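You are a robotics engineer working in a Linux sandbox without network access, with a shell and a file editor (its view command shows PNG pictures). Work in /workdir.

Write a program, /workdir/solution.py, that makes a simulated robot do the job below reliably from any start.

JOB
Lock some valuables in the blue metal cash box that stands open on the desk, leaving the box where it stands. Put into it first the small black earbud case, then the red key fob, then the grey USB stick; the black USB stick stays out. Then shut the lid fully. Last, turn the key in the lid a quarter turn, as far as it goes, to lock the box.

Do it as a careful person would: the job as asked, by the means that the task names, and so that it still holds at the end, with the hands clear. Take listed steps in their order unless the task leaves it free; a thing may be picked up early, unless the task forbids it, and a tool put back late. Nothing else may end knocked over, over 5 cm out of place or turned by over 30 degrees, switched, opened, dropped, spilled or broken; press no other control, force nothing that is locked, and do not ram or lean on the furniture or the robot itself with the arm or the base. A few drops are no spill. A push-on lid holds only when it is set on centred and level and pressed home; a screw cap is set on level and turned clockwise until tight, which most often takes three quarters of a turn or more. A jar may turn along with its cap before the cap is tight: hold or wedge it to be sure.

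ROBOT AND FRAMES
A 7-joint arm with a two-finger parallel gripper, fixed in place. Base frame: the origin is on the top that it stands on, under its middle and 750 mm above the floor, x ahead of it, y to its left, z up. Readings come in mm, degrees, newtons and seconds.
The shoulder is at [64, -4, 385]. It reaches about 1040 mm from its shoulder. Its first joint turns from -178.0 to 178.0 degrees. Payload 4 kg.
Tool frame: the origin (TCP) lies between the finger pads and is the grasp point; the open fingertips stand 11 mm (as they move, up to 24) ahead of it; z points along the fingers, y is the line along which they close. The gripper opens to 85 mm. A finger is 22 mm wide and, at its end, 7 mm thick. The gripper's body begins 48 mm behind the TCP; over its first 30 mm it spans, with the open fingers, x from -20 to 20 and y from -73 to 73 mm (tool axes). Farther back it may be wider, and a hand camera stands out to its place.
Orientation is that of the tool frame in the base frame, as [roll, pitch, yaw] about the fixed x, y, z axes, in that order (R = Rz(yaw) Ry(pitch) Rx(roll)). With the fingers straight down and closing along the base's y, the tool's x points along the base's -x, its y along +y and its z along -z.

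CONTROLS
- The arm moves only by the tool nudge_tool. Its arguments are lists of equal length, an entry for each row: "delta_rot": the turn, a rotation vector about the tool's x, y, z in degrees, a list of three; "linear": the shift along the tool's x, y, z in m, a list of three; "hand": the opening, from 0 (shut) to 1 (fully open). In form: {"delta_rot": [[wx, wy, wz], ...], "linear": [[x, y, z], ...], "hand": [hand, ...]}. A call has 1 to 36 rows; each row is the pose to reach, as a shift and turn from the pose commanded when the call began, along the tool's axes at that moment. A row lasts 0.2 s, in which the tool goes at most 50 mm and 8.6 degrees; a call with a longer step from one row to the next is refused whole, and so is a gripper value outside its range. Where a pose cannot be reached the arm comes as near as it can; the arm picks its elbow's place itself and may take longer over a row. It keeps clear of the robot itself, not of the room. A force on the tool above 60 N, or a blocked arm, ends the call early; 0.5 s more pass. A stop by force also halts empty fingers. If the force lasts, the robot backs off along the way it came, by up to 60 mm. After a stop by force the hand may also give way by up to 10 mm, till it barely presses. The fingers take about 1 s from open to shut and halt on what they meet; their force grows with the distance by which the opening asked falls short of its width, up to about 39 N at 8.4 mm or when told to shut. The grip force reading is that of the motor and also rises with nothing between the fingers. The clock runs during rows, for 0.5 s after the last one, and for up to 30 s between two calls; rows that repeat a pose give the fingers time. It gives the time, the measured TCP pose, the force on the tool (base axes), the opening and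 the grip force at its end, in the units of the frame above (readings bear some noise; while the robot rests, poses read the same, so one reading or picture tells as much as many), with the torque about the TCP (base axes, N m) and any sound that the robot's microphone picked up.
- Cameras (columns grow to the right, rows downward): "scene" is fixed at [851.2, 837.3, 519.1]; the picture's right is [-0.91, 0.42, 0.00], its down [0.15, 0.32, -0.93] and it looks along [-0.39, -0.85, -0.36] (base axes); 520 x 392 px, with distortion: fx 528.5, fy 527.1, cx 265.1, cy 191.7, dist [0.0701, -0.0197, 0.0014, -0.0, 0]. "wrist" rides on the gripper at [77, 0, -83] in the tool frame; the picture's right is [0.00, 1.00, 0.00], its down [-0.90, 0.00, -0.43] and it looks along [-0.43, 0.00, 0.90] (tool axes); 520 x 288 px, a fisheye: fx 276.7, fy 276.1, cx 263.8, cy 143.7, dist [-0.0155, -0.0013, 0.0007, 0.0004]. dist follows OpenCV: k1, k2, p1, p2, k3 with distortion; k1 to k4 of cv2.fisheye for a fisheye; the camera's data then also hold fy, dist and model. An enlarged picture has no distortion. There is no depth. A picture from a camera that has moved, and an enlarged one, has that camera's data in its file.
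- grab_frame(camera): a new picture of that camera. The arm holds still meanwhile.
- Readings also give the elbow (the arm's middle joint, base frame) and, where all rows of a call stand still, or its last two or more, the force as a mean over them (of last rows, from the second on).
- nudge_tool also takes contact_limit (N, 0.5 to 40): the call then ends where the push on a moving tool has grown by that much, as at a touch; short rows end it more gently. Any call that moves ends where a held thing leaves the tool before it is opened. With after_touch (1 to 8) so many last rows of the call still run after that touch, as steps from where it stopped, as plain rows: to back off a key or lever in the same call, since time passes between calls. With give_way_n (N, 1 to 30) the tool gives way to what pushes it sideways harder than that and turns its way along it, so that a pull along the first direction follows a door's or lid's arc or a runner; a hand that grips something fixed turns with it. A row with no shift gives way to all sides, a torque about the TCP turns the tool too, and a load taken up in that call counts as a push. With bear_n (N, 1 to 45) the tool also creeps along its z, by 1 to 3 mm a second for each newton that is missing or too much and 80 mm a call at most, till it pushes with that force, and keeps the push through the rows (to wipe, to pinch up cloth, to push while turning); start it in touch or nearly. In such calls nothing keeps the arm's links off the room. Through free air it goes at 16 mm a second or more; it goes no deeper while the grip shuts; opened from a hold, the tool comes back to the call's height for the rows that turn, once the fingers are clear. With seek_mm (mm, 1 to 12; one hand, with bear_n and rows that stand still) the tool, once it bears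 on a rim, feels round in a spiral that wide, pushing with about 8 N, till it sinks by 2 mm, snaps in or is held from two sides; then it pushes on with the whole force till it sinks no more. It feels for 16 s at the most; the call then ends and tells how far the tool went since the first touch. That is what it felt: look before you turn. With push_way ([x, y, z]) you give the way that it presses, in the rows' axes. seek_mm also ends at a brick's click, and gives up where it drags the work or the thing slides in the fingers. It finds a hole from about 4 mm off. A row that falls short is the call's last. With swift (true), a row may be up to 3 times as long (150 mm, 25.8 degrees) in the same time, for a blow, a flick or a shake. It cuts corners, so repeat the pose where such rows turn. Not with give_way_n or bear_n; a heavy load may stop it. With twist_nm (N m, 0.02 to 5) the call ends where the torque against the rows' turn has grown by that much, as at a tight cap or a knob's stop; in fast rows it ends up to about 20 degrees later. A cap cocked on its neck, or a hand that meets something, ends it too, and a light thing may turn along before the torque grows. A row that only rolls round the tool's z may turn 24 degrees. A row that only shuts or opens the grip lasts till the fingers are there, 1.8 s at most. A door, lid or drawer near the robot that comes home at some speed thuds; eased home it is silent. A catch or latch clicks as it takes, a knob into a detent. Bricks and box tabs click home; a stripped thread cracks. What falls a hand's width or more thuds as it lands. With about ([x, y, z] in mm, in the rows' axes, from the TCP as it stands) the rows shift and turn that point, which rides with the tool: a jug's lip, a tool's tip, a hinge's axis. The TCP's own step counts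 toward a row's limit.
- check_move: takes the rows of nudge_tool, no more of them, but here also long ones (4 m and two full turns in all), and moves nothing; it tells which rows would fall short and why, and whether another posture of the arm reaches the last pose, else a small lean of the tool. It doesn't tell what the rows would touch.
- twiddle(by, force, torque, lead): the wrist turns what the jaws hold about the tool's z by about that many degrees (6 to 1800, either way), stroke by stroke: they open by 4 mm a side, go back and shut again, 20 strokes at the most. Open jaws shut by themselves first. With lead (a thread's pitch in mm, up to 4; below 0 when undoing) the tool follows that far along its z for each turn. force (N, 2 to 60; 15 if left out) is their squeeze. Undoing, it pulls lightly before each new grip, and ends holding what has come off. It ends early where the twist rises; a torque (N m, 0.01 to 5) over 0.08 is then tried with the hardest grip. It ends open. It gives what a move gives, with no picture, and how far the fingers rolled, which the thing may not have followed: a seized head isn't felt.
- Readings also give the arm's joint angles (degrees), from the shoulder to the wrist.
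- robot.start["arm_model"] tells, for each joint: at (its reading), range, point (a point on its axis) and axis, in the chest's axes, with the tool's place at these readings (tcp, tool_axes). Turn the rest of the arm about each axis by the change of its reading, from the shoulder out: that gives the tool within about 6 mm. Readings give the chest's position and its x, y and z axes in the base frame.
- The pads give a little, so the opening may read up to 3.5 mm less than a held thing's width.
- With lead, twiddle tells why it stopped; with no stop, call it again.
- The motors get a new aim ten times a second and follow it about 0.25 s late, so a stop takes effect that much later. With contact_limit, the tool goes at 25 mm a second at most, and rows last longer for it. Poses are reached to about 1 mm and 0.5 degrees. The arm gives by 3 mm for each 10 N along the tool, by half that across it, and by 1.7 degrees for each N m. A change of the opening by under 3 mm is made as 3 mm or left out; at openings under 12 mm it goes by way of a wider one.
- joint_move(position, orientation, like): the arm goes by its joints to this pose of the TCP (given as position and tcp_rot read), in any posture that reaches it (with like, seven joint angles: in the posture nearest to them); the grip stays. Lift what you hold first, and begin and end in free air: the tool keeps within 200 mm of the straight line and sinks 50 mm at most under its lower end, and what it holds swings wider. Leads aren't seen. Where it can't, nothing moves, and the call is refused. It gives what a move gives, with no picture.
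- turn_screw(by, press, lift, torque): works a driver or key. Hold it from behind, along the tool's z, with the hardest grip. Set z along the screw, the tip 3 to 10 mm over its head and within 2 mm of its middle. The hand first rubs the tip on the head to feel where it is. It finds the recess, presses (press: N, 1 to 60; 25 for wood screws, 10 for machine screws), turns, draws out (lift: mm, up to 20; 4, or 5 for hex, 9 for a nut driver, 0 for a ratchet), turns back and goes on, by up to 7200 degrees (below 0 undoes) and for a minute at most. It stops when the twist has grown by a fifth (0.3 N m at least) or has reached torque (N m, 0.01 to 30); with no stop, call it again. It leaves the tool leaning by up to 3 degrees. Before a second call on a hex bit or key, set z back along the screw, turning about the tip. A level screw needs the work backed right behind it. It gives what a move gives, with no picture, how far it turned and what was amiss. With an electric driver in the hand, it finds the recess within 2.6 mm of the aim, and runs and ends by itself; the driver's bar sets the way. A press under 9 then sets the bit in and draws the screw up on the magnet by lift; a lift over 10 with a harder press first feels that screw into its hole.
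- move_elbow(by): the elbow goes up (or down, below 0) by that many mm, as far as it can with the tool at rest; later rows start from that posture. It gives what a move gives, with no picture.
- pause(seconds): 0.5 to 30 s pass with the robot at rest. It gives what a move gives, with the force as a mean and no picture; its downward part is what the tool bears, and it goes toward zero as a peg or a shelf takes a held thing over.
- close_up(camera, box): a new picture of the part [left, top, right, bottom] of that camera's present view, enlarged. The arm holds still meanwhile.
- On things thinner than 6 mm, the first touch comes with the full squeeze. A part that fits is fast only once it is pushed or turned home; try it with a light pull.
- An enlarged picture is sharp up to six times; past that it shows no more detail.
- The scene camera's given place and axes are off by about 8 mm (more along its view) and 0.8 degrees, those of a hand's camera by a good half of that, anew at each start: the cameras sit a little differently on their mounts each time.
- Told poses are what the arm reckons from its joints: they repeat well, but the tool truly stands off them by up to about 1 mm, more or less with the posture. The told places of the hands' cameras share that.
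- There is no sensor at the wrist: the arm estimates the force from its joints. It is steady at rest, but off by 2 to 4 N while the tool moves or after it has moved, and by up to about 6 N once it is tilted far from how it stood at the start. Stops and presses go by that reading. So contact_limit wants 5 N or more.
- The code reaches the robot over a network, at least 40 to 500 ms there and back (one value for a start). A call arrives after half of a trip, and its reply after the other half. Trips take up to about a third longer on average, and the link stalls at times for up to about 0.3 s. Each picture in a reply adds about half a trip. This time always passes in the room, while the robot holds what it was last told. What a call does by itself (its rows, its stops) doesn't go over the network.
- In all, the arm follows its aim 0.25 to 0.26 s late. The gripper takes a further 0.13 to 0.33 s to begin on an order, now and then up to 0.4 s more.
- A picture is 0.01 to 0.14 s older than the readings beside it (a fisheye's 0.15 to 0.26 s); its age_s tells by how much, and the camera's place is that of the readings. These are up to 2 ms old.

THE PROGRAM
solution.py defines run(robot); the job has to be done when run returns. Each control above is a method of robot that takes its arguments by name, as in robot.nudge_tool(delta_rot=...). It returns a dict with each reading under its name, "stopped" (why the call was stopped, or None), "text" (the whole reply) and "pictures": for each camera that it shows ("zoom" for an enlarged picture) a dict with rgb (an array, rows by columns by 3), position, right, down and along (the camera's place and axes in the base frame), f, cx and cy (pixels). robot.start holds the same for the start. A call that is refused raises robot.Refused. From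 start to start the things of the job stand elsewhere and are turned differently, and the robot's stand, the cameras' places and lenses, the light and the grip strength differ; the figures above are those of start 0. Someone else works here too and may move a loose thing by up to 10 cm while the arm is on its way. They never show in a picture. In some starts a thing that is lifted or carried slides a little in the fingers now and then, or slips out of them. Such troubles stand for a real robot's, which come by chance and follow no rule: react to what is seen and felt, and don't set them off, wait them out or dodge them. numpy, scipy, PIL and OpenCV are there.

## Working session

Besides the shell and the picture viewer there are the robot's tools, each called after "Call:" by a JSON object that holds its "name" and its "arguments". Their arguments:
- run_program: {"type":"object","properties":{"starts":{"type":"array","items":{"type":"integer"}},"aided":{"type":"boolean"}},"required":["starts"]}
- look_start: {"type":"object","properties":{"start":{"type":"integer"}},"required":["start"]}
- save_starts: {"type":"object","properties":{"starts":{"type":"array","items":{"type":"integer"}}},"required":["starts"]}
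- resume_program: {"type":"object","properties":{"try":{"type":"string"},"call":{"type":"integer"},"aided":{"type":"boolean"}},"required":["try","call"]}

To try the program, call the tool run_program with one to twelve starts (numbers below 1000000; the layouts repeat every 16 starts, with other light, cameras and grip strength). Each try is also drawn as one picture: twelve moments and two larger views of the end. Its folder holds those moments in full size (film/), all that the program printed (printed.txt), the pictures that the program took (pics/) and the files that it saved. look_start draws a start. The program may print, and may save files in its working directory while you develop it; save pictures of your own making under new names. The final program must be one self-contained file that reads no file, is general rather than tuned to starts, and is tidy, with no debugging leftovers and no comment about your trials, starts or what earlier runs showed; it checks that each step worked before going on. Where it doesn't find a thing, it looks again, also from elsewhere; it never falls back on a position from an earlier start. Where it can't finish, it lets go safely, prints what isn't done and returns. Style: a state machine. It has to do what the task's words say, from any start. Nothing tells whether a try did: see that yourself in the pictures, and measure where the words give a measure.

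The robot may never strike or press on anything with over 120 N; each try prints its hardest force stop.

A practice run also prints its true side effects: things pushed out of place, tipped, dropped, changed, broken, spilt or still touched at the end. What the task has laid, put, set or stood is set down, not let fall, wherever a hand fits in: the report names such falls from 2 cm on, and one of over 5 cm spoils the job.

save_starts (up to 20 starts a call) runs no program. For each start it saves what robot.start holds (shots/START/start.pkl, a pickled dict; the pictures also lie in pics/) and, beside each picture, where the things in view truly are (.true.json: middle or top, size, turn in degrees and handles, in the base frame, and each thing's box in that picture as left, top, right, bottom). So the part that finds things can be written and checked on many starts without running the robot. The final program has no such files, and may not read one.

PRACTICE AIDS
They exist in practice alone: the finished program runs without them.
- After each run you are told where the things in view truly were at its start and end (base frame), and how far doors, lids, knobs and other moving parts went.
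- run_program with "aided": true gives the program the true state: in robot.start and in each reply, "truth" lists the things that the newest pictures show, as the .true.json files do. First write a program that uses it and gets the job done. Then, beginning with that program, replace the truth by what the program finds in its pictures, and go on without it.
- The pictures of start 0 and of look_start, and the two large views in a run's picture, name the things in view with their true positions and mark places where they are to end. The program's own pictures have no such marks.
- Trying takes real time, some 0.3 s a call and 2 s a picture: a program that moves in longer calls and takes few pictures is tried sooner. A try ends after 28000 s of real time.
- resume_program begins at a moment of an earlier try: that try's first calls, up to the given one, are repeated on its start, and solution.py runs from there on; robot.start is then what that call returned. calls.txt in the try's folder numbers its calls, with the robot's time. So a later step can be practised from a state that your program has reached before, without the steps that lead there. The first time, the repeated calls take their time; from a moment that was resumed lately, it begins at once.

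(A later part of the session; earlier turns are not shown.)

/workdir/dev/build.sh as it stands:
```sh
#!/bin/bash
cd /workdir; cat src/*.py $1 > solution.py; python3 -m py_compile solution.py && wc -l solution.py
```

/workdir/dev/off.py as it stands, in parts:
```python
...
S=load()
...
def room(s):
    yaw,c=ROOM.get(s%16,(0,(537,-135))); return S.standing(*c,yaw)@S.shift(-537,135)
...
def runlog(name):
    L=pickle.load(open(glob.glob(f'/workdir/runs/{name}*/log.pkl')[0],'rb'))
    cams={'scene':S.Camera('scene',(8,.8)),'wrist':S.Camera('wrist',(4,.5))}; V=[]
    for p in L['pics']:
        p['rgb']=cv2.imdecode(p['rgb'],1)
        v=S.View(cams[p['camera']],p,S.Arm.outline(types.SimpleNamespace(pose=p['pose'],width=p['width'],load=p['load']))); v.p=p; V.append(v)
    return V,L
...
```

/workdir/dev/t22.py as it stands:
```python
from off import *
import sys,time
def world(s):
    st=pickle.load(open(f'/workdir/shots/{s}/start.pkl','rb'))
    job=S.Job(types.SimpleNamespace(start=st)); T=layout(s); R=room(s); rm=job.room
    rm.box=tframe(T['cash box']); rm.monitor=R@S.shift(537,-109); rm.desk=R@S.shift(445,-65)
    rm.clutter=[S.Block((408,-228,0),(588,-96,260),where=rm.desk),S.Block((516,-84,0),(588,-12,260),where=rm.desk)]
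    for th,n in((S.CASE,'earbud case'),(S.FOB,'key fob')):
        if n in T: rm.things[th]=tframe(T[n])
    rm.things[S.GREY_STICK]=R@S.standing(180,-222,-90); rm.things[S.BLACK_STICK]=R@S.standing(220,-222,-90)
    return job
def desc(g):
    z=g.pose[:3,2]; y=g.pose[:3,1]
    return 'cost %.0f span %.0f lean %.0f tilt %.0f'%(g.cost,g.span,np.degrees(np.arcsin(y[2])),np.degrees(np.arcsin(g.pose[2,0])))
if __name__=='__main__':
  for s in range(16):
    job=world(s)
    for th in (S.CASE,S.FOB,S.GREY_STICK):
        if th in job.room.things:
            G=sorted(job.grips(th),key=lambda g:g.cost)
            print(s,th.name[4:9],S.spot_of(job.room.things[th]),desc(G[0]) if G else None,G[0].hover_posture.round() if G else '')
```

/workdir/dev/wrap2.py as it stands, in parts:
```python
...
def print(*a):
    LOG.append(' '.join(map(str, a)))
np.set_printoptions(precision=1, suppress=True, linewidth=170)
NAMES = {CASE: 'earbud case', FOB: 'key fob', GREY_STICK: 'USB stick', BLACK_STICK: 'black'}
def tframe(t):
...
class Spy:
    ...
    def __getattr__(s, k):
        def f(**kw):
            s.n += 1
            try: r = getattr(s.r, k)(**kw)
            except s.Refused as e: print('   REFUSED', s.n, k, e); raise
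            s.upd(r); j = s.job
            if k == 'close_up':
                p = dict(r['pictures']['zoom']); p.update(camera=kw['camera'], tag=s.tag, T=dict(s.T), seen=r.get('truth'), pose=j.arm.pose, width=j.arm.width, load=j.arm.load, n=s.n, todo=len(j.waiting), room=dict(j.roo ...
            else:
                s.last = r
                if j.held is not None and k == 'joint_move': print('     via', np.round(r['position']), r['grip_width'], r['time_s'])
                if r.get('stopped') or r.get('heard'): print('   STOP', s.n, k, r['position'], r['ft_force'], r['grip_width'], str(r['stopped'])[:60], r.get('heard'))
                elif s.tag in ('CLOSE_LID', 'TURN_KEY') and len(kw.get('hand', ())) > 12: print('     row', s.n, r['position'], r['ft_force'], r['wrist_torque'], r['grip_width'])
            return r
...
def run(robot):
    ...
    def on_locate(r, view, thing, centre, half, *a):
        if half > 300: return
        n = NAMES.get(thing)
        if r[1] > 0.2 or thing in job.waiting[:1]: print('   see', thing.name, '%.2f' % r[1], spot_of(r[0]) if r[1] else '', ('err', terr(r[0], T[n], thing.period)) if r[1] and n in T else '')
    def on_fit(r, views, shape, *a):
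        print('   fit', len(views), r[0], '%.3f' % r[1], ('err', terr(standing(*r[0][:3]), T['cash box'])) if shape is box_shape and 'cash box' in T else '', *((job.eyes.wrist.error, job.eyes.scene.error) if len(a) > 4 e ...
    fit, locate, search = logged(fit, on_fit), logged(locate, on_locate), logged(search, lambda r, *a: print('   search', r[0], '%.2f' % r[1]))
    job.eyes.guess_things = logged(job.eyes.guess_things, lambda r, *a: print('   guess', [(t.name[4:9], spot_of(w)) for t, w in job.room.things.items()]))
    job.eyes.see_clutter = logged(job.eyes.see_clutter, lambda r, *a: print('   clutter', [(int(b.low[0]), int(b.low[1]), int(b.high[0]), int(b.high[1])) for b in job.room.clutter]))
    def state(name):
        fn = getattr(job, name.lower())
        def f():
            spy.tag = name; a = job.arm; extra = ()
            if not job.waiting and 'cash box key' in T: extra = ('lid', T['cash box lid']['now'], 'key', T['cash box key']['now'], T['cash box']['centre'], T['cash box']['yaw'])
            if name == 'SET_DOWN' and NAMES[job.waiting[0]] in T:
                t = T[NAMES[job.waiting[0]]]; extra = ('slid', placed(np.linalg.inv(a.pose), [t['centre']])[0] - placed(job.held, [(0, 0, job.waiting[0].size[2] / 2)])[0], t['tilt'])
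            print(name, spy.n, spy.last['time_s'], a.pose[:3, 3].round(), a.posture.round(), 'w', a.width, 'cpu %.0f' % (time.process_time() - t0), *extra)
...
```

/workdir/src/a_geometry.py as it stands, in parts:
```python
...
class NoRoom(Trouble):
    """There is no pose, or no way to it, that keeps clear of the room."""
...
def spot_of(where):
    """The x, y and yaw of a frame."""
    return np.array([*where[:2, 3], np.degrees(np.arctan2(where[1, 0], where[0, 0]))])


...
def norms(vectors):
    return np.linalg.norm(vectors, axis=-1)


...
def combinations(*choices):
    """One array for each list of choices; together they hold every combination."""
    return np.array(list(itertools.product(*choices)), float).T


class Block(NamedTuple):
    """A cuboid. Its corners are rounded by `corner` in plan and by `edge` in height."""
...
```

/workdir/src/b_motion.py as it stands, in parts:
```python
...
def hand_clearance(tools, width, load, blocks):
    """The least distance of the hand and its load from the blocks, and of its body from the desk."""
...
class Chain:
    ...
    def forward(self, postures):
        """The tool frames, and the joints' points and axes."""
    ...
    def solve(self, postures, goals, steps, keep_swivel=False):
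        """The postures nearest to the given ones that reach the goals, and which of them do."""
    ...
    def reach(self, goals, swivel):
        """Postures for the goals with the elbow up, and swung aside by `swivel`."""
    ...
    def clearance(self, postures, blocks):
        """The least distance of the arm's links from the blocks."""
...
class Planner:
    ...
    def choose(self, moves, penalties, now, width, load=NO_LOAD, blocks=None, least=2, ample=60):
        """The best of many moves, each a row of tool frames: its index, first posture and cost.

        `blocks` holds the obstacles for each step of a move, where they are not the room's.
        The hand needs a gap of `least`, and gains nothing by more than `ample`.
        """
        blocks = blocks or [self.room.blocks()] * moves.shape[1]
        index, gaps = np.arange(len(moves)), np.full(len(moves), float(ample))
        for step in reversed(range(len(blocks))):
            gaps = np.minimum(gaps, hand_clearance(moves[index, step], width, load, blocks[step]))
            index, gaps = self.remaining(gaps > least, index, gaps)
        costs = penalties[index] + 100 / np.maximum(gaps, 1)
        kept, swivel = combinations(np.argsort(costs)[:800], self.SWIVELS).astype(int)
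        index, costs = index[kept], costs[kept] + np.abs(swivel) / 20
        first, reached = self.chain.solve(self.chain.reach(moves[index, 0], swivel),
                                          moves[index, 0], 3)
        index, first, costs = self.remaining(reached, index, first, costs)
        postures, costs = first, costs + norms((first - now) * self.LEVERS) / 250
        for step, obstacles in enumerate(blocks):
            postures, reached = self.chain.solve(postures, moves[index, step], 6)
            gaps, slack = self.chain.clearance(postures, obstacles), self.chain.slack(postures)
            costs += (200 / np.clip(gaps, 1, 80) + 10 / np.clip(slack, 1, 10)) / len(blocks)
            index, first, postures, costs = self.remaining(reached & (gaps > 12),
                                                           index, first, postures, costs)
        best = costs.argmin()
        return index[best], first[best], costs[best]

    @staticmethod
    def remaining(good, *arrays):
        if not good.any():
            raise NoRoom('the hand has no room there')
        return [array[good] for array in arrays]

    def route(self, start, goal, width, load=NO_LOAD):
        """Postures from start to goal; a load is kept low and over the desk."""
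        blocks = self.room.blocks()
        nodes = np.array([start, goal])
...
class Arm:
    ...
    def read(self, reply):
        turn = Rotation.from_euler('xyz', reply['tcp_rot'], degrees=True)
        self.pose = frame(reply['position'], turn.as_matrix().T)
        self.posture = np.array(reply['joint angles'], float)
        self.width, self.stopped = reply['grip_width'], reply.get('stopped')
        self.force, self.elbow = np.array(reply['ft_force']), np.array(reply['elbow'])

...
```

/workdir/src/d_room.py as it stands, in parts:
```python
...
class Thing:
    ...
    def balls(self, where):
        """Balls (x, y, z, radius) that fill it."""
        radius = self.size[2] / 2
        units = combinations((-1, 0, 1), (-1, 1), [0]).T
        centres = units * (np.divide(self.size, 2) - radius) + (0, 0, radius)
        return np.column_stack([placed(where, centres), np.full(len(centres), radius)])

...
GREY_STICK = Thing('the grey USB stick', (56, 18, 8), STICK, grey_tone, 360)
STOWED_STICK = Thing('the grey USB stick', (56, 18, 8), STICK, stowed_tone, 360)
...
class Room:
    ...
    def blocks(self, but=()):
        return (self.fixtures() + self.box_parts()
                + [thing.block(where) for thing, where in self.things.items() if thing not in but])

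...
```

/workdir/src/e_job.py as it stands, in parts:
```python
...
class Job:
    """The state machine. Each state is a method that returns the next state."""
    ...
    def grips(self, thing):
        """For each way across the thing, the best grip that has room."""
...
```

```bash
cd /workdir/dev && cat > t25.py <<'E'
from t22 import *
def carry(s,th=S.GREY_STICK):
    job=world(s); arm=job.arm; ch=arm.chain
    g=min(job.grips(th),key=lambda g:g.cost)
    job.held=np.linalg.inv(g.pose)@job.room.things.pop(th); arm.load=th.balls(job.held); arm.width=g.span; arm.posture=g.hover_posture
    goal=[]; job.go=goal.append; job.eyes.see_box=lambda *a:None
    t=time.process_time(); job.carry(); t1=time.process_time()-t
    return job,goal[0],t1
if __name__=='__main__':
  for s in map(int,sys.argv[1:]):
    job,goal,t1=carry(s); arm=job.arm; ch=arm.chain
    for k in range(2):
        t=time.process_time(); P=job.planner.route(arm.posture,goal,arm.width,arm.load); t=time.process_time()-t
        Q=np.vstack([np.linspace(a,b,20) for a,b in zip(P,P[1:])]); T=ch.forward(Q)[0]; B=job.room.blocks()
        print(s,'cpu %.1f %.1f'%(t1,t),'maxz %.0f len %.0f hand %.0f arm %.0f'%(T[:,2,3].max(),S.norms(np.diff(T[:,:3,3],axis=0)).sum(),S.hand_clearance(T,arm.width,arm.load,B).min(),ch.clearance(Q,B).min()),ch.forward(P)[0][:,:3,3].round().astype(int).tolist(), P[:,6].round())
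E
OMP_NUM_THREADS=1 python3 t25.py 0 1 4 8 9 12
```

```text
0 cpu 1.9 5.1 maxz 478 len 1159 hand 14 arm 48 [[180, -230, 100], [149, -214, 243], [96, -116, 356], [249, -61, 403], [214, 120, 478], [447, 53, 111]] [-129.  -93. -151. -173. -155. -154.]
0 cpu 1.9 5.1 maxz 285 len 754 hand 15 arm 48 [[180, -230, 100], [171, -215, 256], [163, -209, 285], [149, -90, 273], [281, 37, 235], [447, 53, 111]] [-129. -173. -173. -152. -173. -154.]
1 cpu 2.0 4.3 maxz 505 len 1234 hand 20 arm 48 [[180, -230, 100], [146, -183, 275], [228, -215, 467], [363, -9, 505], [251, 63, 240], [439, 86, 111]] [-129. -137. -173. -162. -116.  -33.]
1 cpu 2.0 0.9 maxz 346 len 1028 hand 16 arm 48 [[180, -230, 100], [219, -240, 202], [61, -259, 270], [138, -109, 346], [196, 70, 203], [439, 86, 111]] [-129. -125. -173. -173. -141.  -33.]
4 cpu 1.3 1.1 maxz 383 len 790 hand 19 arm 50 [[0, -255, 100], [9, -223, 191], [28, -126, 281], [181, -111, 383], [317, -98, 111]] [-133. -132. -147. -171. -157.]
4 cpu 1.3 5.1 maxz 309 len 765 hand 20 arm 28 [[0, -255, 100], [12, -250, 203], [-31, -190, 293], [-50, -196, 309], [106, -151, 265], [216, -112, 275], [317, -98, 111]] [-133. -173. -160. -173. -173. -173. -157.]
8 cpu 1.8 1.0 maxz 329 len 669 hand 8 arm 61 [[-222, -180, 100], [-44, -222, 242], [10, -233, 329], [21, -363, 297], [48, -360, 110]] [ -32.  -87. -105. -157.  -70.]
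8 cpu 1.8 1.1 maxz 332 len 750 hand 8 arm 77 [[-222, -180, 100], [-71, -150, 156], [-59, -178, 232], [16, -193, 332], [99, -343, 288], [48, -360, 110]] [ -32.  -67.  -87.  -98. -129.  -70.]
9 cpu 1.7 5.7 maxz 531 len 1217 hand 20 arm 45 [[135, -230, 101], [158, -209, 256], [181, -261, 330], [131, -167, 396], [375, -73, 531], [348, 145, 111]] [-125.  -57. -147.   64.  129.  154.]
9 cpu 1.7 4.9 maxz 516 len 1232 hand 20 arm 45 [[135, -230, 101], [107, -192, 158], [73, -167, 259], [203, -238, 386], [182, -140, 516], [320, 143, 410], [351, 122, 308], [348, 145, 111]] [-125. -108. -173. -173.  -41.  -26.   45.  154.]
12 cpu 1.8 1.0 maxz 457 len 1062 hand 14 arm 45 [[135, -230, 101], [176, -248, 186], [142, -183, 309], [124, -142, 455], [135, -68, 448], [414, 18, 306], [372, 68, 111]] [-125. -127. -172. -173. -173. -157.   44.]
12 cpu 1.8 4.1 maxz 488 len 1285 hand 17 arm 45 [[135, -230, 101], [171, -177, 203], [200, -204, 315], [250, -259, 488], [479, 25, 478], [367, 61, 217], [387, 9, 142], [372, 68, 111]] [-125.  -73. -131. -132.  -19.  -45.   24.   44.]
```

```bash
cd /workdir && python3 - <<'E'
s=open('dev/wrap2.py').read()
s=s.replace("GREY_STICK: 'USB stick',","GREY_STICK: 'USB stick', STOWED_STICK: 'USB stick',")
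s=s.replace("                if r.get('stopped') or r.get('heard')","                if s.tag == 'GRASP' and j.waiting[0] is GREY_STICK and k == 'nudge_tool': print('     at', np.round(r['position'], 1), np.round(r['joint angles']), r['grip_width'], r['ft_force'])\n                if r.get('stopped') or r.get('heard')")
s=s.replace("lambda r, *a: print('   clutter', [(int(b.low[0]), int(b.low[1]), int(b.high[0]), int(b.high[1])) for b in job.room.clutter]))","lambda r, *a: (c := [(int(b.low[0]), int(b.low[1]), int(b.high[0]), int(b.high[1])) for b in job.room.clutter]) == spy.__dict__.get('cl') or (print('   clutter', c), setattr(spy, 'cl', c)))")
open('dev/wrap2.py','w').write(s)
E
dev/build.sh dev/wrap2.py
```

```text
1389 solution.py
```

Call:
{"name": "run_program", "arguments": {"starts": [0,9,4], "aided": true}}

```text
start 0: the program ran to its end; ended at 342 s after 146 calls; force stops 0; side effects: none; picture: runs/020_start0/film.png
truly, at the start (base frame, mm): earbud case middle [804.0, 26.0, 13.0], turned -109.0 degrees; cash box middle [479.0, 89.0, 30.0], turned 40.0 degrees; key fob middle [705.0, 110.0, 6.0], turned -55.0 degrees; USB stick middle [180.0, -222.0, 4.0], turned 180.0 degrees; cash box lid middle [418.0, 162.0, 138.0], turned to 100.0 degrees (shut 0.0, open 100.0); cash box key middle [403.0, 180.0, 178.0], turned to 90.0 degrees (shut 0.0, open 90.0)
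truly, at the end (base frame, mm): cash box middle [479.0, 86.0, 30.0], turned 42.0 degrees; cash box lid middle [480.0, 85.0, 65.0], turned to -0.0 degrees (shut 0.0, open 100.0); cash box key middle [509.0, 52.0, 82.0], turned to 0.0 degrees (shut 0.0, open 90.0); monitor middle [537.0, -135.0, 211.0], turned 180.0 degrees; monitor cord middle [652.0, -242.0, 57.0]; USB stick middle [220.0, -222.0, 4.0], turned 180.0 degrees; desk drawer key middle [255.0, 203.0, -78.0], turned to 0.0 degrees (shut 0.0, open 90.0)
truly, parts that move: cash box lid turns from 0 (shut) to 100 (open) degrees: 100 at the start, -0 to 100 on the way, -0 at the end; cash box key turns from 0 (shut) to 90 (open) degrees: 90 at the start, -0 to 90 on the way, 0 at the end; desk drawer key turns from 0 (shut) to 90 (open) degrees: 0 at the start, 0 to 0 on the way, 0 at the end; desk drawer slides from 0 (shut) to 320 (open) mm: 0 at the start, 0 to 0 on the way, 0 at the end
The three things are in the box, its lid is shut and its key is turned.

start 9: the program ran to its end; ended at 466 s after 184 calls; force stops 0; side effects: none; picture: runs/020_start9/film.png
truly, at the start (base frame, mm): earbud case middle [444.0, 53.0, 13.0], turned -82.0 degrees; cash box middle [297.0, 141.0, 30.0], turned -175.0 degrees; key fob middle [613.0, 152.0, 6.0], turned -22.0 degrees; USB stick middle [130.0, -222.0, 4.0], turned 180.0 degrees; cash box lid middle [305.0, 46.0, 138.0], turned to 100.0 degrees (shut 0.0, open 100.0); monitor middle [487.0, -135.0, 211.0], turned 180.0 degrees; monitor power point switch middle [640.0, -337.0, 202.0], turned to 8.0 degrees (shut -8.0, open 8.0); monitor plug middle [640.0, -329.0, 150.0], turned 180.0 degrees; monitor cord middle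 [602.0, -242.0, 57.0]
truly, at the end (base frame, mm): cash box middle [298.0, 141.0, 30.0], turned -173.0 degrees; cash box lid middle [297.0, 142.0, 65.0], turned to -0.0 degrees (shut 0.0, open 100.0); cash box key middle [292.0, 185.0, 82.0], turned to 0.0 degrees (shut 0.0, open 90.0); desk drawer key middle [205.0, 203.0, -78.0], turned to 0.0 degrees (shut 0.0, open 90.0); monitor middle [487.0, -135.0, 211.0], turned 180.0 degrees
truly, parts that move: cash box lid turns from 0 (shut) to 100 (open) degrees: 100 at the start, -0 to 100 on the way, -0 at the end; monitor power point switch turns from -8 (shut) to 8 (open) degrees: 8 at the start, 8 to 8 on the way, 8 at the end; cash box key turns from 0 (shut) to 90 (open) degrees: 90 at the start, -0 to 90 on the way, 0 at the end; desk drawer key turns from 0 (shut) to 90 (open) degrees: 0 at the start, 0 to 0 on the way, 0 at the end; desk drawer slides from 0 (shut) to 320 (open) mm: 0 at the start, 0 to 0 on the way, 0 at the end
The three things are in the box, its lid is shut and its key is turned.

start 4: the program ran to its end; ended at 270 s after 110 calls; force stops 0; side effects: none; picture: runs/020_start4/film.png
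truly, at the start (base frame, mm): earbud case middle [651.0, -342.0, 13.0], turned -148.0 degrees; cash box middle [281.0, -88.0, 30.0], turned 152.0 degrees; key fob middle [503.0, -321.0, 6.0], turned 79.0 degrees; USB stick middle [6.0, -249.0, 4.0], turned 135.0 degrees; cash box lid middle [236.0, -172.0, 138.0], turned to 100.0 degrees (shut 0.0, open 100.0); cash box key middle [225.0, -193.0, 178.0], turned to 90.0 degrees (shut 0.0, open 90.0); monitor middle [320.0, -440.0, 211.0], turned 135.0 degrees; coin middle [343.0, -135.0, 6.0], turned 156.0 degrees; coin middle [372.0, -81.0, 6.0], turned 147.0 degrees; coin middle [302.0, -115.0, 5.0], turned 154.0 degrees; coin middle [337.0, -63.0, 5.0], turned 156.0 degrees; coin middle [262.0, -91.0, 5.0], turned 148.0 degrees; coin middle [288.0, -46.0, 5.0], turned 156.0 degrees; coin middle [225.0, -72.0, 6.0], turned 155.0 degrees
truly, at the end (base frame, mm): earbud case middle [314.0, -102.0, 19.0], turned 18.0 degrees; cash box middle [281.0, -88.0, 30.0], turned 152.0 degrees; USB stick middle [74.0, -340.0, 4.0], turned 0.0 degrees; cash box lid middle [236.0, -172.0, 138.0], turned to 100.0 degrees (shut 0.0, open 100.0); USB stick middle [34.0, -277.0, 4.0], turned 135.0 degrees; monitor middle [320.0, -440.0, 211.0], turned 135.0 degrees; monitor cord middle [326.0, -597.0, 57.0]; desk drawer middle [152.0, -26.0, -113.0], slid to 0.0 (shut 0.0, open 320.0)
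truly, parts that move: cash box lid turns from 0 (shut) to 100 (open) degrees: 100 at the start, 100 to 100 on the way, 100 at the end; cash box key turns from 0 (shut) to 90 (open) degrees: 90 at the start, 90 to 90 on the way, 90 at the end; desk drawer key turns from 0 (shut) to 90 (open) degrees: 0 at the start, 0 to 0 on the way, 0 at the end; desk drawer slides from 0 (shut) to 320 (open) mm: 0 at the start, 0 to 0 on the way, 0 at the end
   STOP 106 nudge_tool [73.3, -336.6, 25.6] [0.1, 1.1, 2.2] 18.0 stopped in row 11: the force on the tool changed by as much  None
```

```bash
cd /workdir; for s in 0 9 4; do echo == $s; awk '/see the grey/{f=1} f' runs/020_start$s/log.txt | cut -c1-165; done
```

```text
== 0
   see the grey USB stick 0.71 [ 180.3 -223.6  -90. ] ('err', array([1.6, 0.3, 0. ]))
   see the black USB stick 0.65 [ 220.3 -223.6  -90. ] ('err', array([1.6, 0.3, 0. ]))
APPROACH 85 195.9 [ 232. -226.  302.] [ -39.   11.    5.  117.    9.   62. -142.] w 85.2 cpu 37
   see the grey USB stick 0.69 [ 180.3 -222.6  -90. ] ('err', array([0.6, 0.3, 0. ]))
   see the black USB stick 0.59 [ 220.3 -222.6  -90. ] ('err', array([0.6, 0.3, 0. ]))
GRASP 90 208.3 [ 180. -232.  100.] [ -30.   46.   50.  138.  -72.   37. -130.] w 32.4 cpu 38
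     at [ 180.3 -224.7   25.4] [ -34.   60.   41.  139.  -98.   38. -109.] 32.4 [-0.7, -0.8, 0.3]
     at [ 180.3 -224.7   25.4] [ -34.   60.   41.  139.  -98.   38. -109.] 18.0 [-0.9, -0.6, 0.3]
   MOVED USB stick [180.0, -222.0, 4.0] [180.0, -229.0, 79.0] 90 GRASP 93
     at [ 180.4 -232.3  100.6] [ -30.   46.   49.  138.  -72.   37. -130.] 18.0 [-2.1, -0.2, -0.8]
     at [ 180.2 -232.3  100.4] [ -30.   46.   49.  138.  -72.   37. -130.] 18.0 [-2.1, -0.1, -0.9]
CARRY 94 219.2 [ 180. -232.  100.] [ -30.   46.   49.  138.  -72.   37. -130.] w 18.0 cpu 38
     via [ 166. -227.  159.] 18.0 226.8
     via [ 166. -165.  234.] 18.0 228.7
   REFUSED 97 joint_move it found no way there; nothing moved
     via [224.  40. 315.] 18.0 236.7
     via [269.  99. 301.] 18.0 238.5
     via [413.  79. 211.] 18.0 241.2
     via [517. 143. 110.] 18.0 244.5
   fit 2 [479.7  88.5  39.5 100.2] 0.095 ('err', array([ 0.2, -0.9, -0.5]))
SET_DOWN 104 244.5 [517. 143. 110.] [14. 47. -0. 96. -6. 40. 29.] w 18.0 cpu 42 slid [ 0.8 -0.1  1. ] 97
   STOP 106 nudge_tool [516.7, 143.7, 34.9] [-2.0, -0.5, 0.1] 18.0 stopped in row 8: the force on the tool changed by as much a None
CHECK_THING 108 254.5 [517. 144. 111.] [14. 47. -0. 96. -5. 40. 28.] w 28.1 cpu 42
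   fit 2 [479.4  88.2  39.6 100.2] 0.204 ('err', array([-0.2, -0.9, -0.4]))
   see the grey USB stick 0.27 [487.4 117.2  48. ] ('err', array([  39.6,    4.3, -172. ]))
   see the grey USB stick 0.46 [ 515.4  145.2 -144. ] ('err', array([ 0.2,  0.9, -4. ]))
   see the earbud case 0.57 [506.4  80.2 114. ] ('err', array([ 0.2, -1.9, -9. ]))
   see the key fob 0.56 [440.4  49.2  36. ] ('err', array([-0.6, -4.5, -4. ]))
CLOSE_LID 114 263.7 [506.  42. 223.] [ -2.  35.   0.  96. -13.  57. 130.] w 85.2 cpu 44 lid 100.0 key 90.0 [479.0, 89.0, 30.0] 40.0
     row 119 [535.2, 20.8, 96.1] [-0.8, 2.5, -0.3] [0.2, -0.17, 0.21] 49.9
     row 120 [536.0, 20.1, 82.5] [-2.8, 2.8, 2.1] [-0.36, 0.14, 0.24] 49.9
CHECK_LID 123 290.7 [536.  20. 147.] [  2.  41.   0. 100.   0.  39. 127.] w 63.6 cpu 45 lid -0.0 key 90.0 [479.0, 89.0, 30.0] 40.0
   fit 2 [479.4  87.8  39.7  -0.2] 0.141 ('err', array([-0.4, -1.2, -0.3]))
   fit 2 [479.4  88.   39.7   0.1] 0.133 ('err', array([-0.4, -1.1, -0.3]))
   fit 2 [479.8  87.5  39.8  20. ] 0.036 ('err', array([-0.4, -1.7, -0.2]))
   fit 2 [479.8  87.3  39.6  99.2] 0.046 ('err', array([-0.4, -1.8, -0.4]))
CHECK_KEY 127 294.7 [497.  38. 232.] [ -4.  32.  -0.  99. -14.  55. 122.] w 85.2 cpu 46 lid -0.0 key 90.0 [479.0, 89.0, 30.0] 40.0
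   see the key 0.39 [507.6  53.7 132. ] 
TURN_KEY 129 297.1 [543.  12. 217.] [ -6.  41.  -2.  85.  -9.  63. 138.] w 85.2 cpu 46 lid -0.0 key 90.0 [479.0, 89.0, 30.0] 40.0
     row 136 [509.5, 52.6, 100.4] [-1.0, 0.6, 4.5] [0.22, -0.39, -0.6] 3.1
CHECK_LID 139 328.3 [508.  54. 171.] [-12.  40. -28. 103.  26.  43.  12.] w 24.8 cpu 46 lid -0.0 key 0.0 [479.0, 86.0, 30.0] 42.0
   fit 2 [479.4  85.5  41.4  -0.1] 0.139 ('err', array([-0. , -0.7, -0.6]))
   fit 2 [479.4  85.7  41.4   0.2] 0.130 ('err', array([ 0. , -0.5, -0.6]))
   fit 2 [479.7  85.7  40.8  19.7] 0.027 ('err', array([ 0.3, -0.7, -1.2]))
   fit 2 [479.9  85.8  40.   99.7] 0.028 ('err', array([ 0.6, -0.8, -2. ]))
CHECK_KEY 144 337.8 [491.  35. 232.] [ -4.  31.   0. 102. -16.  52. 117.] w 85.2 cpu 47 lid -0.0 key 0.0 [479.0, 86.0, 30.0] 42.0
   see the key 0.46 [509.7  52.2  42. ] 
The three things are in the box, its lid is shut and its key is turned.
== 9
   see the grey USB stick 0.28 [ 819.2 -210.1   78. ] ('err', array([-11.9, 689.2, 168. ]))
   clutter [(420, -216, 540, -96)]
   see the earbud case 0.24 [580.3 -61.5 156. ] ('err', array([132.4, 119. ,  58. ]))
   see the key fob 0.78 [612.8 151.8 156. ] ('err', array([-0.1, -0.2, -2. ]))
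   see the earbud case 0.56 [454.2  53.8  96. ] ('err', array([ 0.6, 10.2, -2. ]))
APPROACH 46 129.3 [540.  11. 303.] [14. 29.  2. 91. 19. 63. -6.] w 85.3 cpu 41
   see the earbud case 0.46 [444.2  47.8 120. ] ('err', array([ 5.2, -0.5, 22. ]))
APPROACH 49 138.7 [467.  44. 100.] [  1.  46.   0. 106. -11.  38. -46.] w 66.4 cpu 43
   see the earbud case 0.47 [444.2  48.8 114. ] ('err', array([ 4.2, -0.4, 16. ]))
GRASP 52 143.9 [460.  39. 101.] [  2.  46.   1. 104. -10.  41. -52.] w 62.4 cpu 45
   MOVED earbud case [441.0, 51.0, 13.0] [456.0, 43.0, 87.0] 0 GRASP 55
CARRY 56 156.4 [460.  39. 102.] [  2.  46.   1. 104.  -9.  41. -53.] w 49.1 cpu 45
     via [543. 122. 106.] 49.1 161.8
     via [552.  79. 168.] 49.1 163.6
     via [315. 166. 114.] 49.1 165.5
   fit 2 [ 296.8  140.7 -175.2   99.2] 0.151 ('err', array([ 0.2,  0.3, -0.2]))
SET_DOWN 61 165.5 [315. 166. 114.] [ 45.  36.  -0. 135.  54.  15.   4.] w 49.1 cpu 47 slid [-3.2  1.6  0.3] 0
   STOP 63 nudge_tool [315.0, 166.0, 34.2] [-0.9, 0.8, -1.0] 48.9 stopped in row 10: the force on the tool changed by as much  None
CHECK_THING 65 176.8 [316. 166. 114.] [ 45.  36.  -0. 135.  54.  16.   4.] w 59.7 cpu 47
   fit 2 [ 296.8  141.  -175.1  100.1] 0.272 ('err', array([ 0.2, -0.1, -0.1]))
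   see the earbud case 0.54 [315.8 162.   84. ] ('err', array([0. , 0.2, 2. ]))
FIND 71 187.7 [269. 186. 222.] [  57.   18.    3.  129.   17.   40. -127.] w 85.3 cpu 48
   see the key fob 0.78 [614.3 151.8 156. ] ('err', array([ 1.3,  0.3, -2. ]))
APPROACH 74 195.1 [563. 168. 302.] [ 23.  29.  -1.  90.  11.  53. -49.] w 85.3 cpu 51
   see the key fob 0.76 [612.3 151.8 156. ] ('err', array([-0.6, -0.4, -2. ]))
GRASP 77 202.9 [615. 152. 100.] [ 15.  55.   0.  78.  -0.  47. -39.] w 42.1 cpu 52
   MOVED key fob [613.0, 152.0, 6.0] [616.0, 152.0, 81.0] 0 GRASP 80
CARRY 81 214.6 [615. 152. 100.] [ 16.  55.   1.  78.  -1.  47. -39.] w 28.1 cpu 52
     via [574. 120. 140.] 28.1 218.4
     via [560. 110. 151.] 0.0 220.2
   STOP 83 joint_move [560.3, 110.1, 151.3] [0.1, 0.0, 1.2] 0.0 the held thing left the tool; the commanded pose is now the  thud
FIND 84 221.7 [560. 110. 151.] [22. 45.  7. 91.  5. 46. 17.] w 0.0 cpu 53
   see the key fob 0.82 [575.2  96.9  30. ] ('err', array([-0.4, -1.1, -1. ]))
APPROACH 88 231.2 [521. 145. 302.] [ 26.  26.   2.  95.  14.  55. -74.] w 85.3 cpu 57
   see the key fob 0.72 [575.2  97.9  30. ] ('err', array([ 0.1, -0.2, -1. ]))
GRASP 92 243.4 [575.  96. 100.] [  12.   50.    2.   90.   -3.   39. -158.] w 42.1 cpu 58
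   MOVED key fob [575.0, 98.0, 6.0] [575.0, 97.0, 81.0] 0 GRASP 95
CARRY 96 255.1 [575.  97. 100.] [  14.   50.    6.   90.   -7.   39. -154.] w 28.1 cpu 58
     via [525. 126. 127.] 28.1 259.2
     via [472. 142. 150.] 28.1 262.1
     via [244. 131. 110.] 28.1 265.4
   fit 2 [ 296.8  140.9 -175.1  100. ] 0.209 ('err', array([ 0.2,  0.1, -0.1]))
SET_DOWN 101 265.4 [244. 131. 110.] [ 35.  35.   0. 140.  -2.  13. -28.] w 28.1 cpu 59 slid [-0.3  0.   0.2] 8
   STOP 103 nudge_tool [244.6, 131.4, 32.8] [2.1, 0.5, -1.1] 28.1 stopped in row 9: the force on the tool changed by as much a None
CHECK_THING 105 276.4 [244. 130. 110.] [ 34.  35.  -0. 140.  -2.  13. -27.] w 37.5 cpu 59
   fit 2 [ 296.8  141.1 -175.1  100. ] 0.278 ('err', array([ 0.2, -0.1, -0.1]))
   see the key fob 0.55 [241.8 130.1   6. ] ('err', array([ 0.2, -0.1,  1. ]))
   see the earbud case 0.52 [314.8 159.1  66. ] ('err', array([ -3. ,   0.8, -16. ]))
FIND 111 286.3 [283. 192. 223.] [  54.   20.    3.  124.   14.   45. -136.] w 85.3 cpu 61
   see the grey USB stick 0.72 [ 130.1 -222.8  -90. ] ('err', array([0.8, 0.1, 0. ]))
   see the black USB stick 0.64 [ 170.1 -222.8  -90. ] ('err', array([0.8, 0.1, 0. ]))
APPROACH 118 304.6 [ 183. -218.  303.] [ -42.    6.    6.  124.   11.   59. -132.] w 85.3 cpu 63
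   see the grey USB stick 0.67 [ 130.1 -222.8  -90. ] ('err', array([0.8, 0.1, 0. ]))
   see the black USB stick 0.52 [ 171.1 -222.8  -90. ] ('err', array([0.8, 1.1, 0. ]))
GRASP 125 320.3 [ 135. -231.  101.] [ -35.   46.   50.  140.  -71.   34. -124.] w 31.6 cpu 65
     at [ 130.1 -224.6   26.1] [ -40.   61.   42.  141. -100.   35. -100.] 31.6 [0.7, 0.5, -0.2]
     at [ 130.1 -224.6   26.3] [ -40.   61.   42.  141. -100.   35. -100.] 18.1 [0.8, 0.7, 0.1]
   MOVED USB stick [129.0, -222.0, 4.0] [134.0, -228.0, 78.0] 90 GRASP 128
     at [ 135.1 -230.8  100.6] [ -35.   46.   50.  140.  -70.   33. -125.] 18.1 [0.2, -1.0, -2.3]
     at [ 134.9 -230.6  100.5] [ -36.   46.   50.  140.  -70.   33. -125.] 18.1 [0.2, -0.8, -2.1]
CARRY 129 331.5 [ 135. -231.  100.] [ -36.   46.   50.  140.  -70.   33. -125.] w 18.1 cpu 65
     via [ 139. -204.  171.] 18.1 338.3
     via [ 103. -183.  224.] 18.1 340.6
     via [  45. -184.  254.] 18.1 342.9
     via [  91. -158.  321.] 18.1 347.4
     via [ 174. -215.  365.] 18.1 349.0
     via [ 282. -234.  373.] 18.1 350.5
     via [ 436. -217.  432.] 18.1 352.4
     via [ 569. -133.  507.] 18.1 354.3
     via [356.  78. 487.] 18.1 358.9
     via [404. 107. 282.] 18.1 362.5
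     via [366. 127. 111.] 18.1 366.1
   fit 2 [ 296.8  141.2 -175.2   99.8] 0.187 ('err', array([ 0.2, -0.2, -0.2]))
SET_DOWN 142 366.1 [366. 127. 111.] [ 23.  42.  -2. 115.   6.  37. 154.] w 18.1 cpu 69 slid [-0.  -0.6 -0.1] 83
   STOP 144 nudge_tool [366.8, 127.7, 35.1] [0.4, 1.3, 1.2] 18.1 stopped in row 8: the force on the tool changed by as much a None
CHECK_THING 146 376.9 [366. 128. 110.] [ 23.  42.  -2. 115.   7.  38. 154.] w 28.1 cpu 69
   fit 2 [ 296.7  141.  -175.1  100.1] 0.276 ('err', array([ 0.3,  0. , -0.1]))
   see the grey USB stick 0.48 [362.7 124.    6. ] ('err', array([ 1.7, -1.2,  1. ]))
   see the grey USB stick 0.48 [362.7 124.    6. ] ('err', array([ 1.7, -1.2,  1. ]))
   see the earbud case 0.49 [314.7 160.   66. ] ('err', array([ -2.2,   1. , -16. ]))
   see the key fob 0.52 [242.7 132.    6. ] ('err', array([-0.9, -1.9,  1. ]))
CLOSE_LID 151 381.4 [350. 147. 223.] [ 20.  26.  -3. 113.  -3.  53. 164.] w 85.3 cpu 71 lid 100.0 key 90.0 [297.0, 141.0, 30.0] -175.0
     row 157 [289.2, 231.2, 94.7] [-0.5, -1.7, 0.2] [-0.3, -0.4, 0.12] 50.0
     row 158 [289.4, 232.5, 81.8] [-1.8, 0.5, 4.4] [-0.15, -0.52, -0.19] 50.0
CHECK_LID 161 415.9 [288. 243. 144.] [ 52.  34.  -2. 120.  14.  34.  30.] w 63.7 cpu 73 lid -0.0 key 90.0 [297.0, 141.0, 30.0] -175.0
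   fit 2 [ 296.8  141.  -175.1    0.2] 0.152 ('err', array([ 0.2, -0.1, -0.1]))
   fit 2 [ 296.8  141.  -175.1    1.3] 0.142 ('err', array([ 0.2, -0. , -0.1]))
   fit 2 [ 296.6  143.2 -175.2   19.2] 0.054 ('err', array([ 0.2, -2.3, -0.2]))
   fit 2 [ 296.8  141.2 -175.    99.9] 0.060 ('err', array([ 0.1, -0.2, -0. ]))
CHECK_KEY 167 429.0 [274. 190. 233.] [  55.   18.    1.  126.   16.   44. -131.] w 85.3 cpu 73 lid -0.0 key 90.0 [297.0, 141.0, 30.0] -175.0
   see the key 0.49 [292.9 185.9  96. ] 
TURN_KEY 169 431.3 [270. 236. 216.] [  59.   23.    0.  121.   15.   45. -136.] w 85.3 cpu 74 lid -0.0 key 90.0 [297.0, 141.0, 30.0] -175.0
     row 174 [293.2, 185.8, 100.7] [-0.3, -0.3, 10.0] [0.16, 0.09, -0.85] 4.1
CHECK_LID 177 454.2 [293. 186. 171.] [ 14.  28. -32. 132.  33.  28. -65.] w 24.8 cpu 74 lid -0.0 key 0.0 [298.0, 141.0, 30.0] -173.0
   fit 2 [ 297.4  140.2 -173.3   -0. ] 0.143 ('err', array([ 0.7,  0.7, -0.3]))
   fit 2 [ 297.7  140.3 -173.5    1.4] 0.120 ('err', array([ 0.4,  0.6, -0.5]))
   fit 2 [ 297.2  142.4 -173.6   19.7] 0.043 ('err', array([ 0.6, -1.4, -0.6]))
   fit 2 [ 297.2  140.7 -173.7   99.9] 0.040 ('err', array([ 0.8,  0.2, -0.7]))
CHECK_KEY 182 463.5 [318. 191. 233.] [  42.   24.    1.  114.    6.   54. -158.] w 85.3 cpu 74 lid -0.0 key 0.0 [298.0, 141.0, 30.0] -173.0
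   see the key 0.52 [292.2 185.4   6. ] 
The three things are in the box, its lid is shut and its key is turned.
== 4
   see the grey USB stick 0.65 [   5.5 -248.7 -138. ] ('err', array([ 0.1, -0.6, -3. ]))
   see the black USB stick 0.64 [  33.7 -276.8 -138. ] ('err', array([ 0.1, -0.4, -3. ]))
APPROACH 89 216.7 [  41. -290.  302.] [ -82.   13.    5.  115.    8.   63. -146.] w 85.3 cpu 39
   see the grey USB stick 0.60 [   4.5 -248.7 -138. ] ('err', array([ 0.8, -1.3, -3. ]))
   see the black USB stick 0.50 [  32.5 -276.7 -132. ] ('err', array([ 0.8, -1.3,  3. ]))
GRASP 94 229.2 [  -1. -254.  100.] [ -71.   47.   50.  138.  -72.   38. -136.] w 32.5 cpu 41
     at [   2.8 -250.1   25.9] [ -76.   60.   42.  138.  -97.   39. -116.] 32.5 [-2.1, 2.6, 3.9]
     at [   2.8 -250.1   26. ] [ -76.   60.   42.  138.  -97.   39. -116.] 18.0 [-2.2, 2.6, 4.0]
   MOVED USB stick [5.0, -249.0, 4.0] [1.0, -253.0, 79.0] 90 GRASP 97
     at [  -1.2 -254.5  100.4] [ -72.   46.   50.  138.  -72.   38. -135.] 18.0 [1.4, 0.3, 0.7]
     at [  -1.2 -254.3  100.3] [ -72.   46.   50.  138.  -72.   38. -135.] 18.0 [1.3, 0.2, 0.8]
CARRY 98 239.8 [  -1. -254.  100.] [ -72.   46.   50.  138.  -72.   38. -135.] w 18.0 cpu 41
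Stopped at CARRY: the hand has no room there.
GIVE_UP 98 239.8 [  -1. -254.  100.] [ -72.   46.   50.  138.  -72.   38. -135.] w 18.0 cpu 41
Not done: put in the grey USB stick, shut the lid, turn the key
   MOVED USB stick [1.0, -253.0, 78.0] [29.0, -285.0, 89.0] 92 GIVE_UP 99
     via [  25. -282.  110.] 18.0 242.8
   MOVED USB stick [29.0, -285.0, 89.0] [50.0, -245.0, 103.0] 91 GIVE_UP 100
     via [  45. -245.  124.] 18.0 244.6
   MOVED USB stick [50.0, -245.0, 103.0] [44.0, -230.0, 122.0] 97 GIVE_UP 101
     via [  40. -230.  144.] 18.0 246.4
   MOVED USB stick [44.0, -230.0, 122.0] [55.0, -271.0, 161.0] 100 GIVE_UP 102
     via [  53. -269.  183.] 18.0 249.8
   MOVED USB stick [55.0, -271.0, 161.0] [74.0, -325.0, 215.0] 82 GIVE_UP 103
     via [  73. -319.  236.] 18.0 253.4
   MOVED USB stick [74.0, -325.0, 215.0] [74.0, -339.0, 84.0] 90 GIVE_UP 104
     via [  73. -335.  106.] 18.0 255.3
   MOVED USB stick [74.0, -339.0, 84.0] [74.0, -339.0, 14.0] 90 GIVE_UP 105
   MOVED USB stick [74.0, -339.0, 14.0] [74.0, -340.0, 4.0] 90 GIVE_UP 106
   STOP 106 nudge_tool [73.3, -336.6, 25.6] [0.1, 1.1, 2.2] 18.0 stopped in row 11: the force on the tool changed by as much  None
```

```bash
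cd /workdir && python3 - <<'E'
s=open('src/b_motion.py').read()
old=s[s.index("        costs = penalties[index] + 100 / np.maximum(gaps, 1)"):s.index("    @staticmethod\n    def remaining")]
new='''        costs = penalties[index] + 100 / np.maximum(gaps, 1)
        for batch in np.array_split(np.argsort(costs), len(costs) // 600 + 1):
            with contextlib.suppress(NoRoom):
                return self.choose_posture(moves, index[batch], costs[batch], now, blocks)
        raise NoRoom('the arm has no room there')

    def choose_posture(self, moves, index, costs, now, blocks):
        """Adds to the costs of some moves what they ask of the arm, and gives the best."""
        chain = self.chain
        each, swivel = combinations(range(len(index)), self.SWIVELS).astype(int)
        index, costs = index[each], costs[each] + np.abs(swivel) / 20
        first, reached = chain.solve(chain.reach(moves[index, 0], swivel), moves[index, 0], 2)
        index, first, costs = self.remaining(reached, index, first, costs)
        postures, costs = first, costs + norms((first - now) * self.LEVERS) / 250
        for step, obstacles in enumerate(blocks):
            postures, reached = chain.solve(postures, moves[index, step], 6)
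            gaps, slack = chain.clearance(postures, obstacles), chain.slack(postures)
            costs += (200 / np.clip(gaps, 1, 80) + 10 / np.clip(slack, 1, 10)) / len(blocks)
            index, first, postures, costs = self.remaining(reached & (gaps > 12),
                                                           index, first, postures, costs)
        best = costs.argmin()
        return index[best], first[best], costs[best]

'''
s=s.replace(old,new)
open('src/b_motion.py','w').write(s)
E
awk '/see the grey/{exit} 1' runs/020_start4/log.txt | cut -c1-150 | tail -32
cd dev && cat >> t22.py <<'E'
def logged_job(name,n):
    V,L=runlog(name); v=[v for v in V if v.p['n']<=n][-1]
    job=S.Job(types.SimpleNamespace(start=L['start'])); r=v.p['room']; rm=job.room
    TH={t.name:t for t in (S.CASE,S.FOB,S.GREY_STICK,S.BLACK_STICK)}
    rm.box,rm.monitor,rm.desk,rm.lid=r['box'],r['monitor'],r['desk'],r['lid']; rm.clutter=[S.Block(*b) for b in r['clutter']]; rm.things={TH[k]:w for k,w in r['things'].items()}
    return job,V
E
cat > t26.py <<'E'
from t22 import *
job,V=logged_job('020_start4',98); arm=job.arm; th=S.GREY_STICK
print({t.name:S.spot_of(np.linalg.inv(job.room.box)@w) for t,w in job.room.things.items()})
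g=min(job.grips(th),key=lambda g:g.cost)
job.held=np.linalg.inv(g.pose)@job.room.things.pop(th); arm.load=th.balls(job.held); arm.width=g.span; arm.posture=g.hover_posture
goal=[]; job.go=goal.append; job.eyes.see_box=lambda *a:None
o=job.planner.choose_posture
def f(m,i,c,*a):
    print('batch',len(i),c.min(),c.max()); r=o(m,i,c,*a); print(r); return r
job.planner.choose_posture=f
job.carry(); print(S.spot_of(np.linalg.inv(job.room.box)@job.target@job.held),job.target[:3,2]*57)
E
OMP_NUM_THREADS=1 python3 t26.py
```

```text
CARRY 34 89.9 [ 648. -340.   98.] [-30.  69.  -0.  45.   0.  66.  48.] w 47.6 cpu 26
     via [ 548. -314.   96.] 47.6 95.5
     via [ 446. -268.  106.] 47.6 99.5
     via [ 466. -214.  184.] 47.6 103.8
     via [ 400. -157.  127.] 47.6 105.9
     via [ 311. -105.  109.] 47.6 108.1
   fit 2 [279.5 -88.9 151.7  99.4] 0.138 ('err', array([ 0.9,  1.5, -0.3]))
SET_DOWN 41 108.1 [ 311. -105.  109.] [ -22.   35.    0.  139.   -2.    6. -150.] w 47.6 cpu 28 slid [-1.5  0.5  0.2] 0
   STOP 43 nudge_tool [310.8, -104.5, 31.3] [-0.4, 0.9, 2.2] 47.6 stopped in row 9: the force on the tool changed by as much a None
CHECK_THING 45 118.4 [ 310. -104.  109.] [ -22.   34.    1.  140.   -6.    6. -146.] w 58.0 cpu 28
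   fit 2 [280.1 -88.1 151.8  99.9] 0.174 ('err', array([ 0.7,  0.5, -0.2]))
   see the earbud case 0.68 [ 311.1 -102.1    0. ] ('err', array([ -2.8,   0.8, -18. ]))
FIND 51 124.4 [329. -66. 223.] [  -5.   20.    2.  123.    8.   47. -154.] w 85.3 cpu 28
   see the key fob 0.86 [ 503.3 -320.9   78. ] ('err', array([ 0.2, -0.3, -1. ]))
APPROACH 54 132.1 [ 488. -270.  302.] [-26.  26.   1.  94.  12.  52. -55.] w 85.3 cpu 32
   see the key fob 0.80 [ 503.3 -321.9   78. ] ('err', array([-0.8, -0.4, -1. ]))
GRASP 57 140.1 [ 504. -321.  100.] [-35.  53.   2.  85.  -2.  43. -65.] w 42.3 cpu 34
   MOVED key fob [504.0, -321.0, 6.0] [504.0, -321.0, 81.0] 0 GRASP 60
CARRY 61 151.2 [ 503. -321.  100.] [-35.  52.   2.  85.  -3.  43. -64.] w 28.1 cpu 34
     via [ 456. -243.  129.] 28.1 155.6
     via [ 395. -171.  156.] 28.1 159.2
     via [ 321. -115.  122.] 28.1 162.9
     via [237. -63. 109.] 28.1 166.6
   fit 2 [279.3 -88.6 151.9 100. ] 0.110 ('err', array([ 1.3,  1.3, -0.1]))
SET_DOWN 67 166.6 [237. -63. 109.] [-20.  37.  -2. 139.   7.  20. 163.] w 28.1 cpu 35 slid [-1.1  0.1  0.3] 16
   STOP 69 nudge_tool [237.9, -63.7, 35.5] [0.4, -0.9, 3.8] 28.1 stopped in row 5: the force on the tool changed by as much a None
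   STOP 70 nudge_tool [237.8, -63.7, 35.5] [0.0, 0.5, 1.9] 28.1 stopped in row 4: the force on the tool changed by as much a None
CHECK_THING 72 177.5 [236. -64. 109.] [-25.  38.  -8. 139.  17.  20. 152.] w 38.0 cpu 35
   fit 2 [280.  -88.4 151.8  99.9] 0.175 ('err', array([ 0.8,  0.8, -0.2]))
   see the key fob 0.62 [235.  -57.4 150. ] ('err', array([ 1. ,  2.4, -3. ]))
   see the earbud case 0.69 [ 311.  -102.4    0. ] ('err', array([ -3. ,   0.6, -18. ]))
FIND 81 199.3 [325. -61. 222.] [  -3.   20.    1.  124.   10.   47. -152.] w 85.3 cpu 36
{'the grey USB stick': array([166.2, 270.9,  70.2]), 'the earbud case': array([ -33.9,   -2.3, -151.8]), 'the key fob': array([54.3, -6.1, -1.8]), 'the black USB stick': array([128.1, 282.4,  70.2])}Traceback (most recent call last):
  File "/workdir/dev/t26.py", line 11, in <module>
    job.carry(); print(S.spot_of(np.linalg.inv(job.room.box)@job.target@job.held),job.target[:3,2]*57)
    ~~~~~~~~~^^
  File "S", line 1195, in carry
  File "S", line 1058, in hover_over
  File "S", line 283, in choose
  File "S", line 310, in remaining
S.NoRoom: the hand has no room there
```

```bash
cd /workdir/dev && cat > t27.py <<'E'
from t25 import *
job,goal,t1=carry(9); arm=job.arm; ch=arm.chain; B=job.room.blocks(); print(len(B))
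Q=arm.posture+np.random.randn(5000,7)*10
for name,f in(('fwd',lambda:ch.forward(Q)),('hand',lambda:S.hand_clearance(T,18,arm.load,B)),('arm',lambda:ch.clearance(Q,B))):
    t=time.process_time(); r=f(); print(name,(time.process_time()-t)/5000*1e6,'us')
    if name=='fwd': T=r[0]
Q=Q[:20];T=T[:20]
for name,f in(('fwd',lambda:ch.forward(Q)),('hand',lambda:S.hand_clearance(T,18,arm.load,B)),('arm',lambda:ch.clearance(Q,B))):
    t=time.process_time(); [f() for _ in range(50)]; print(name,(time.process_time()-t)/50*1e3,'ms')
E
OMP_NUM_THREADS=1 python3 t27.py
```

```text
22
fwd 1.4348146000000117 us
hand 17.9628868 us
arm 5.132614000000002 us
fwd 0.2613590999999982 ms
hand 0.6580594600000023 ms
arm 0.7496268800000028 ms
```

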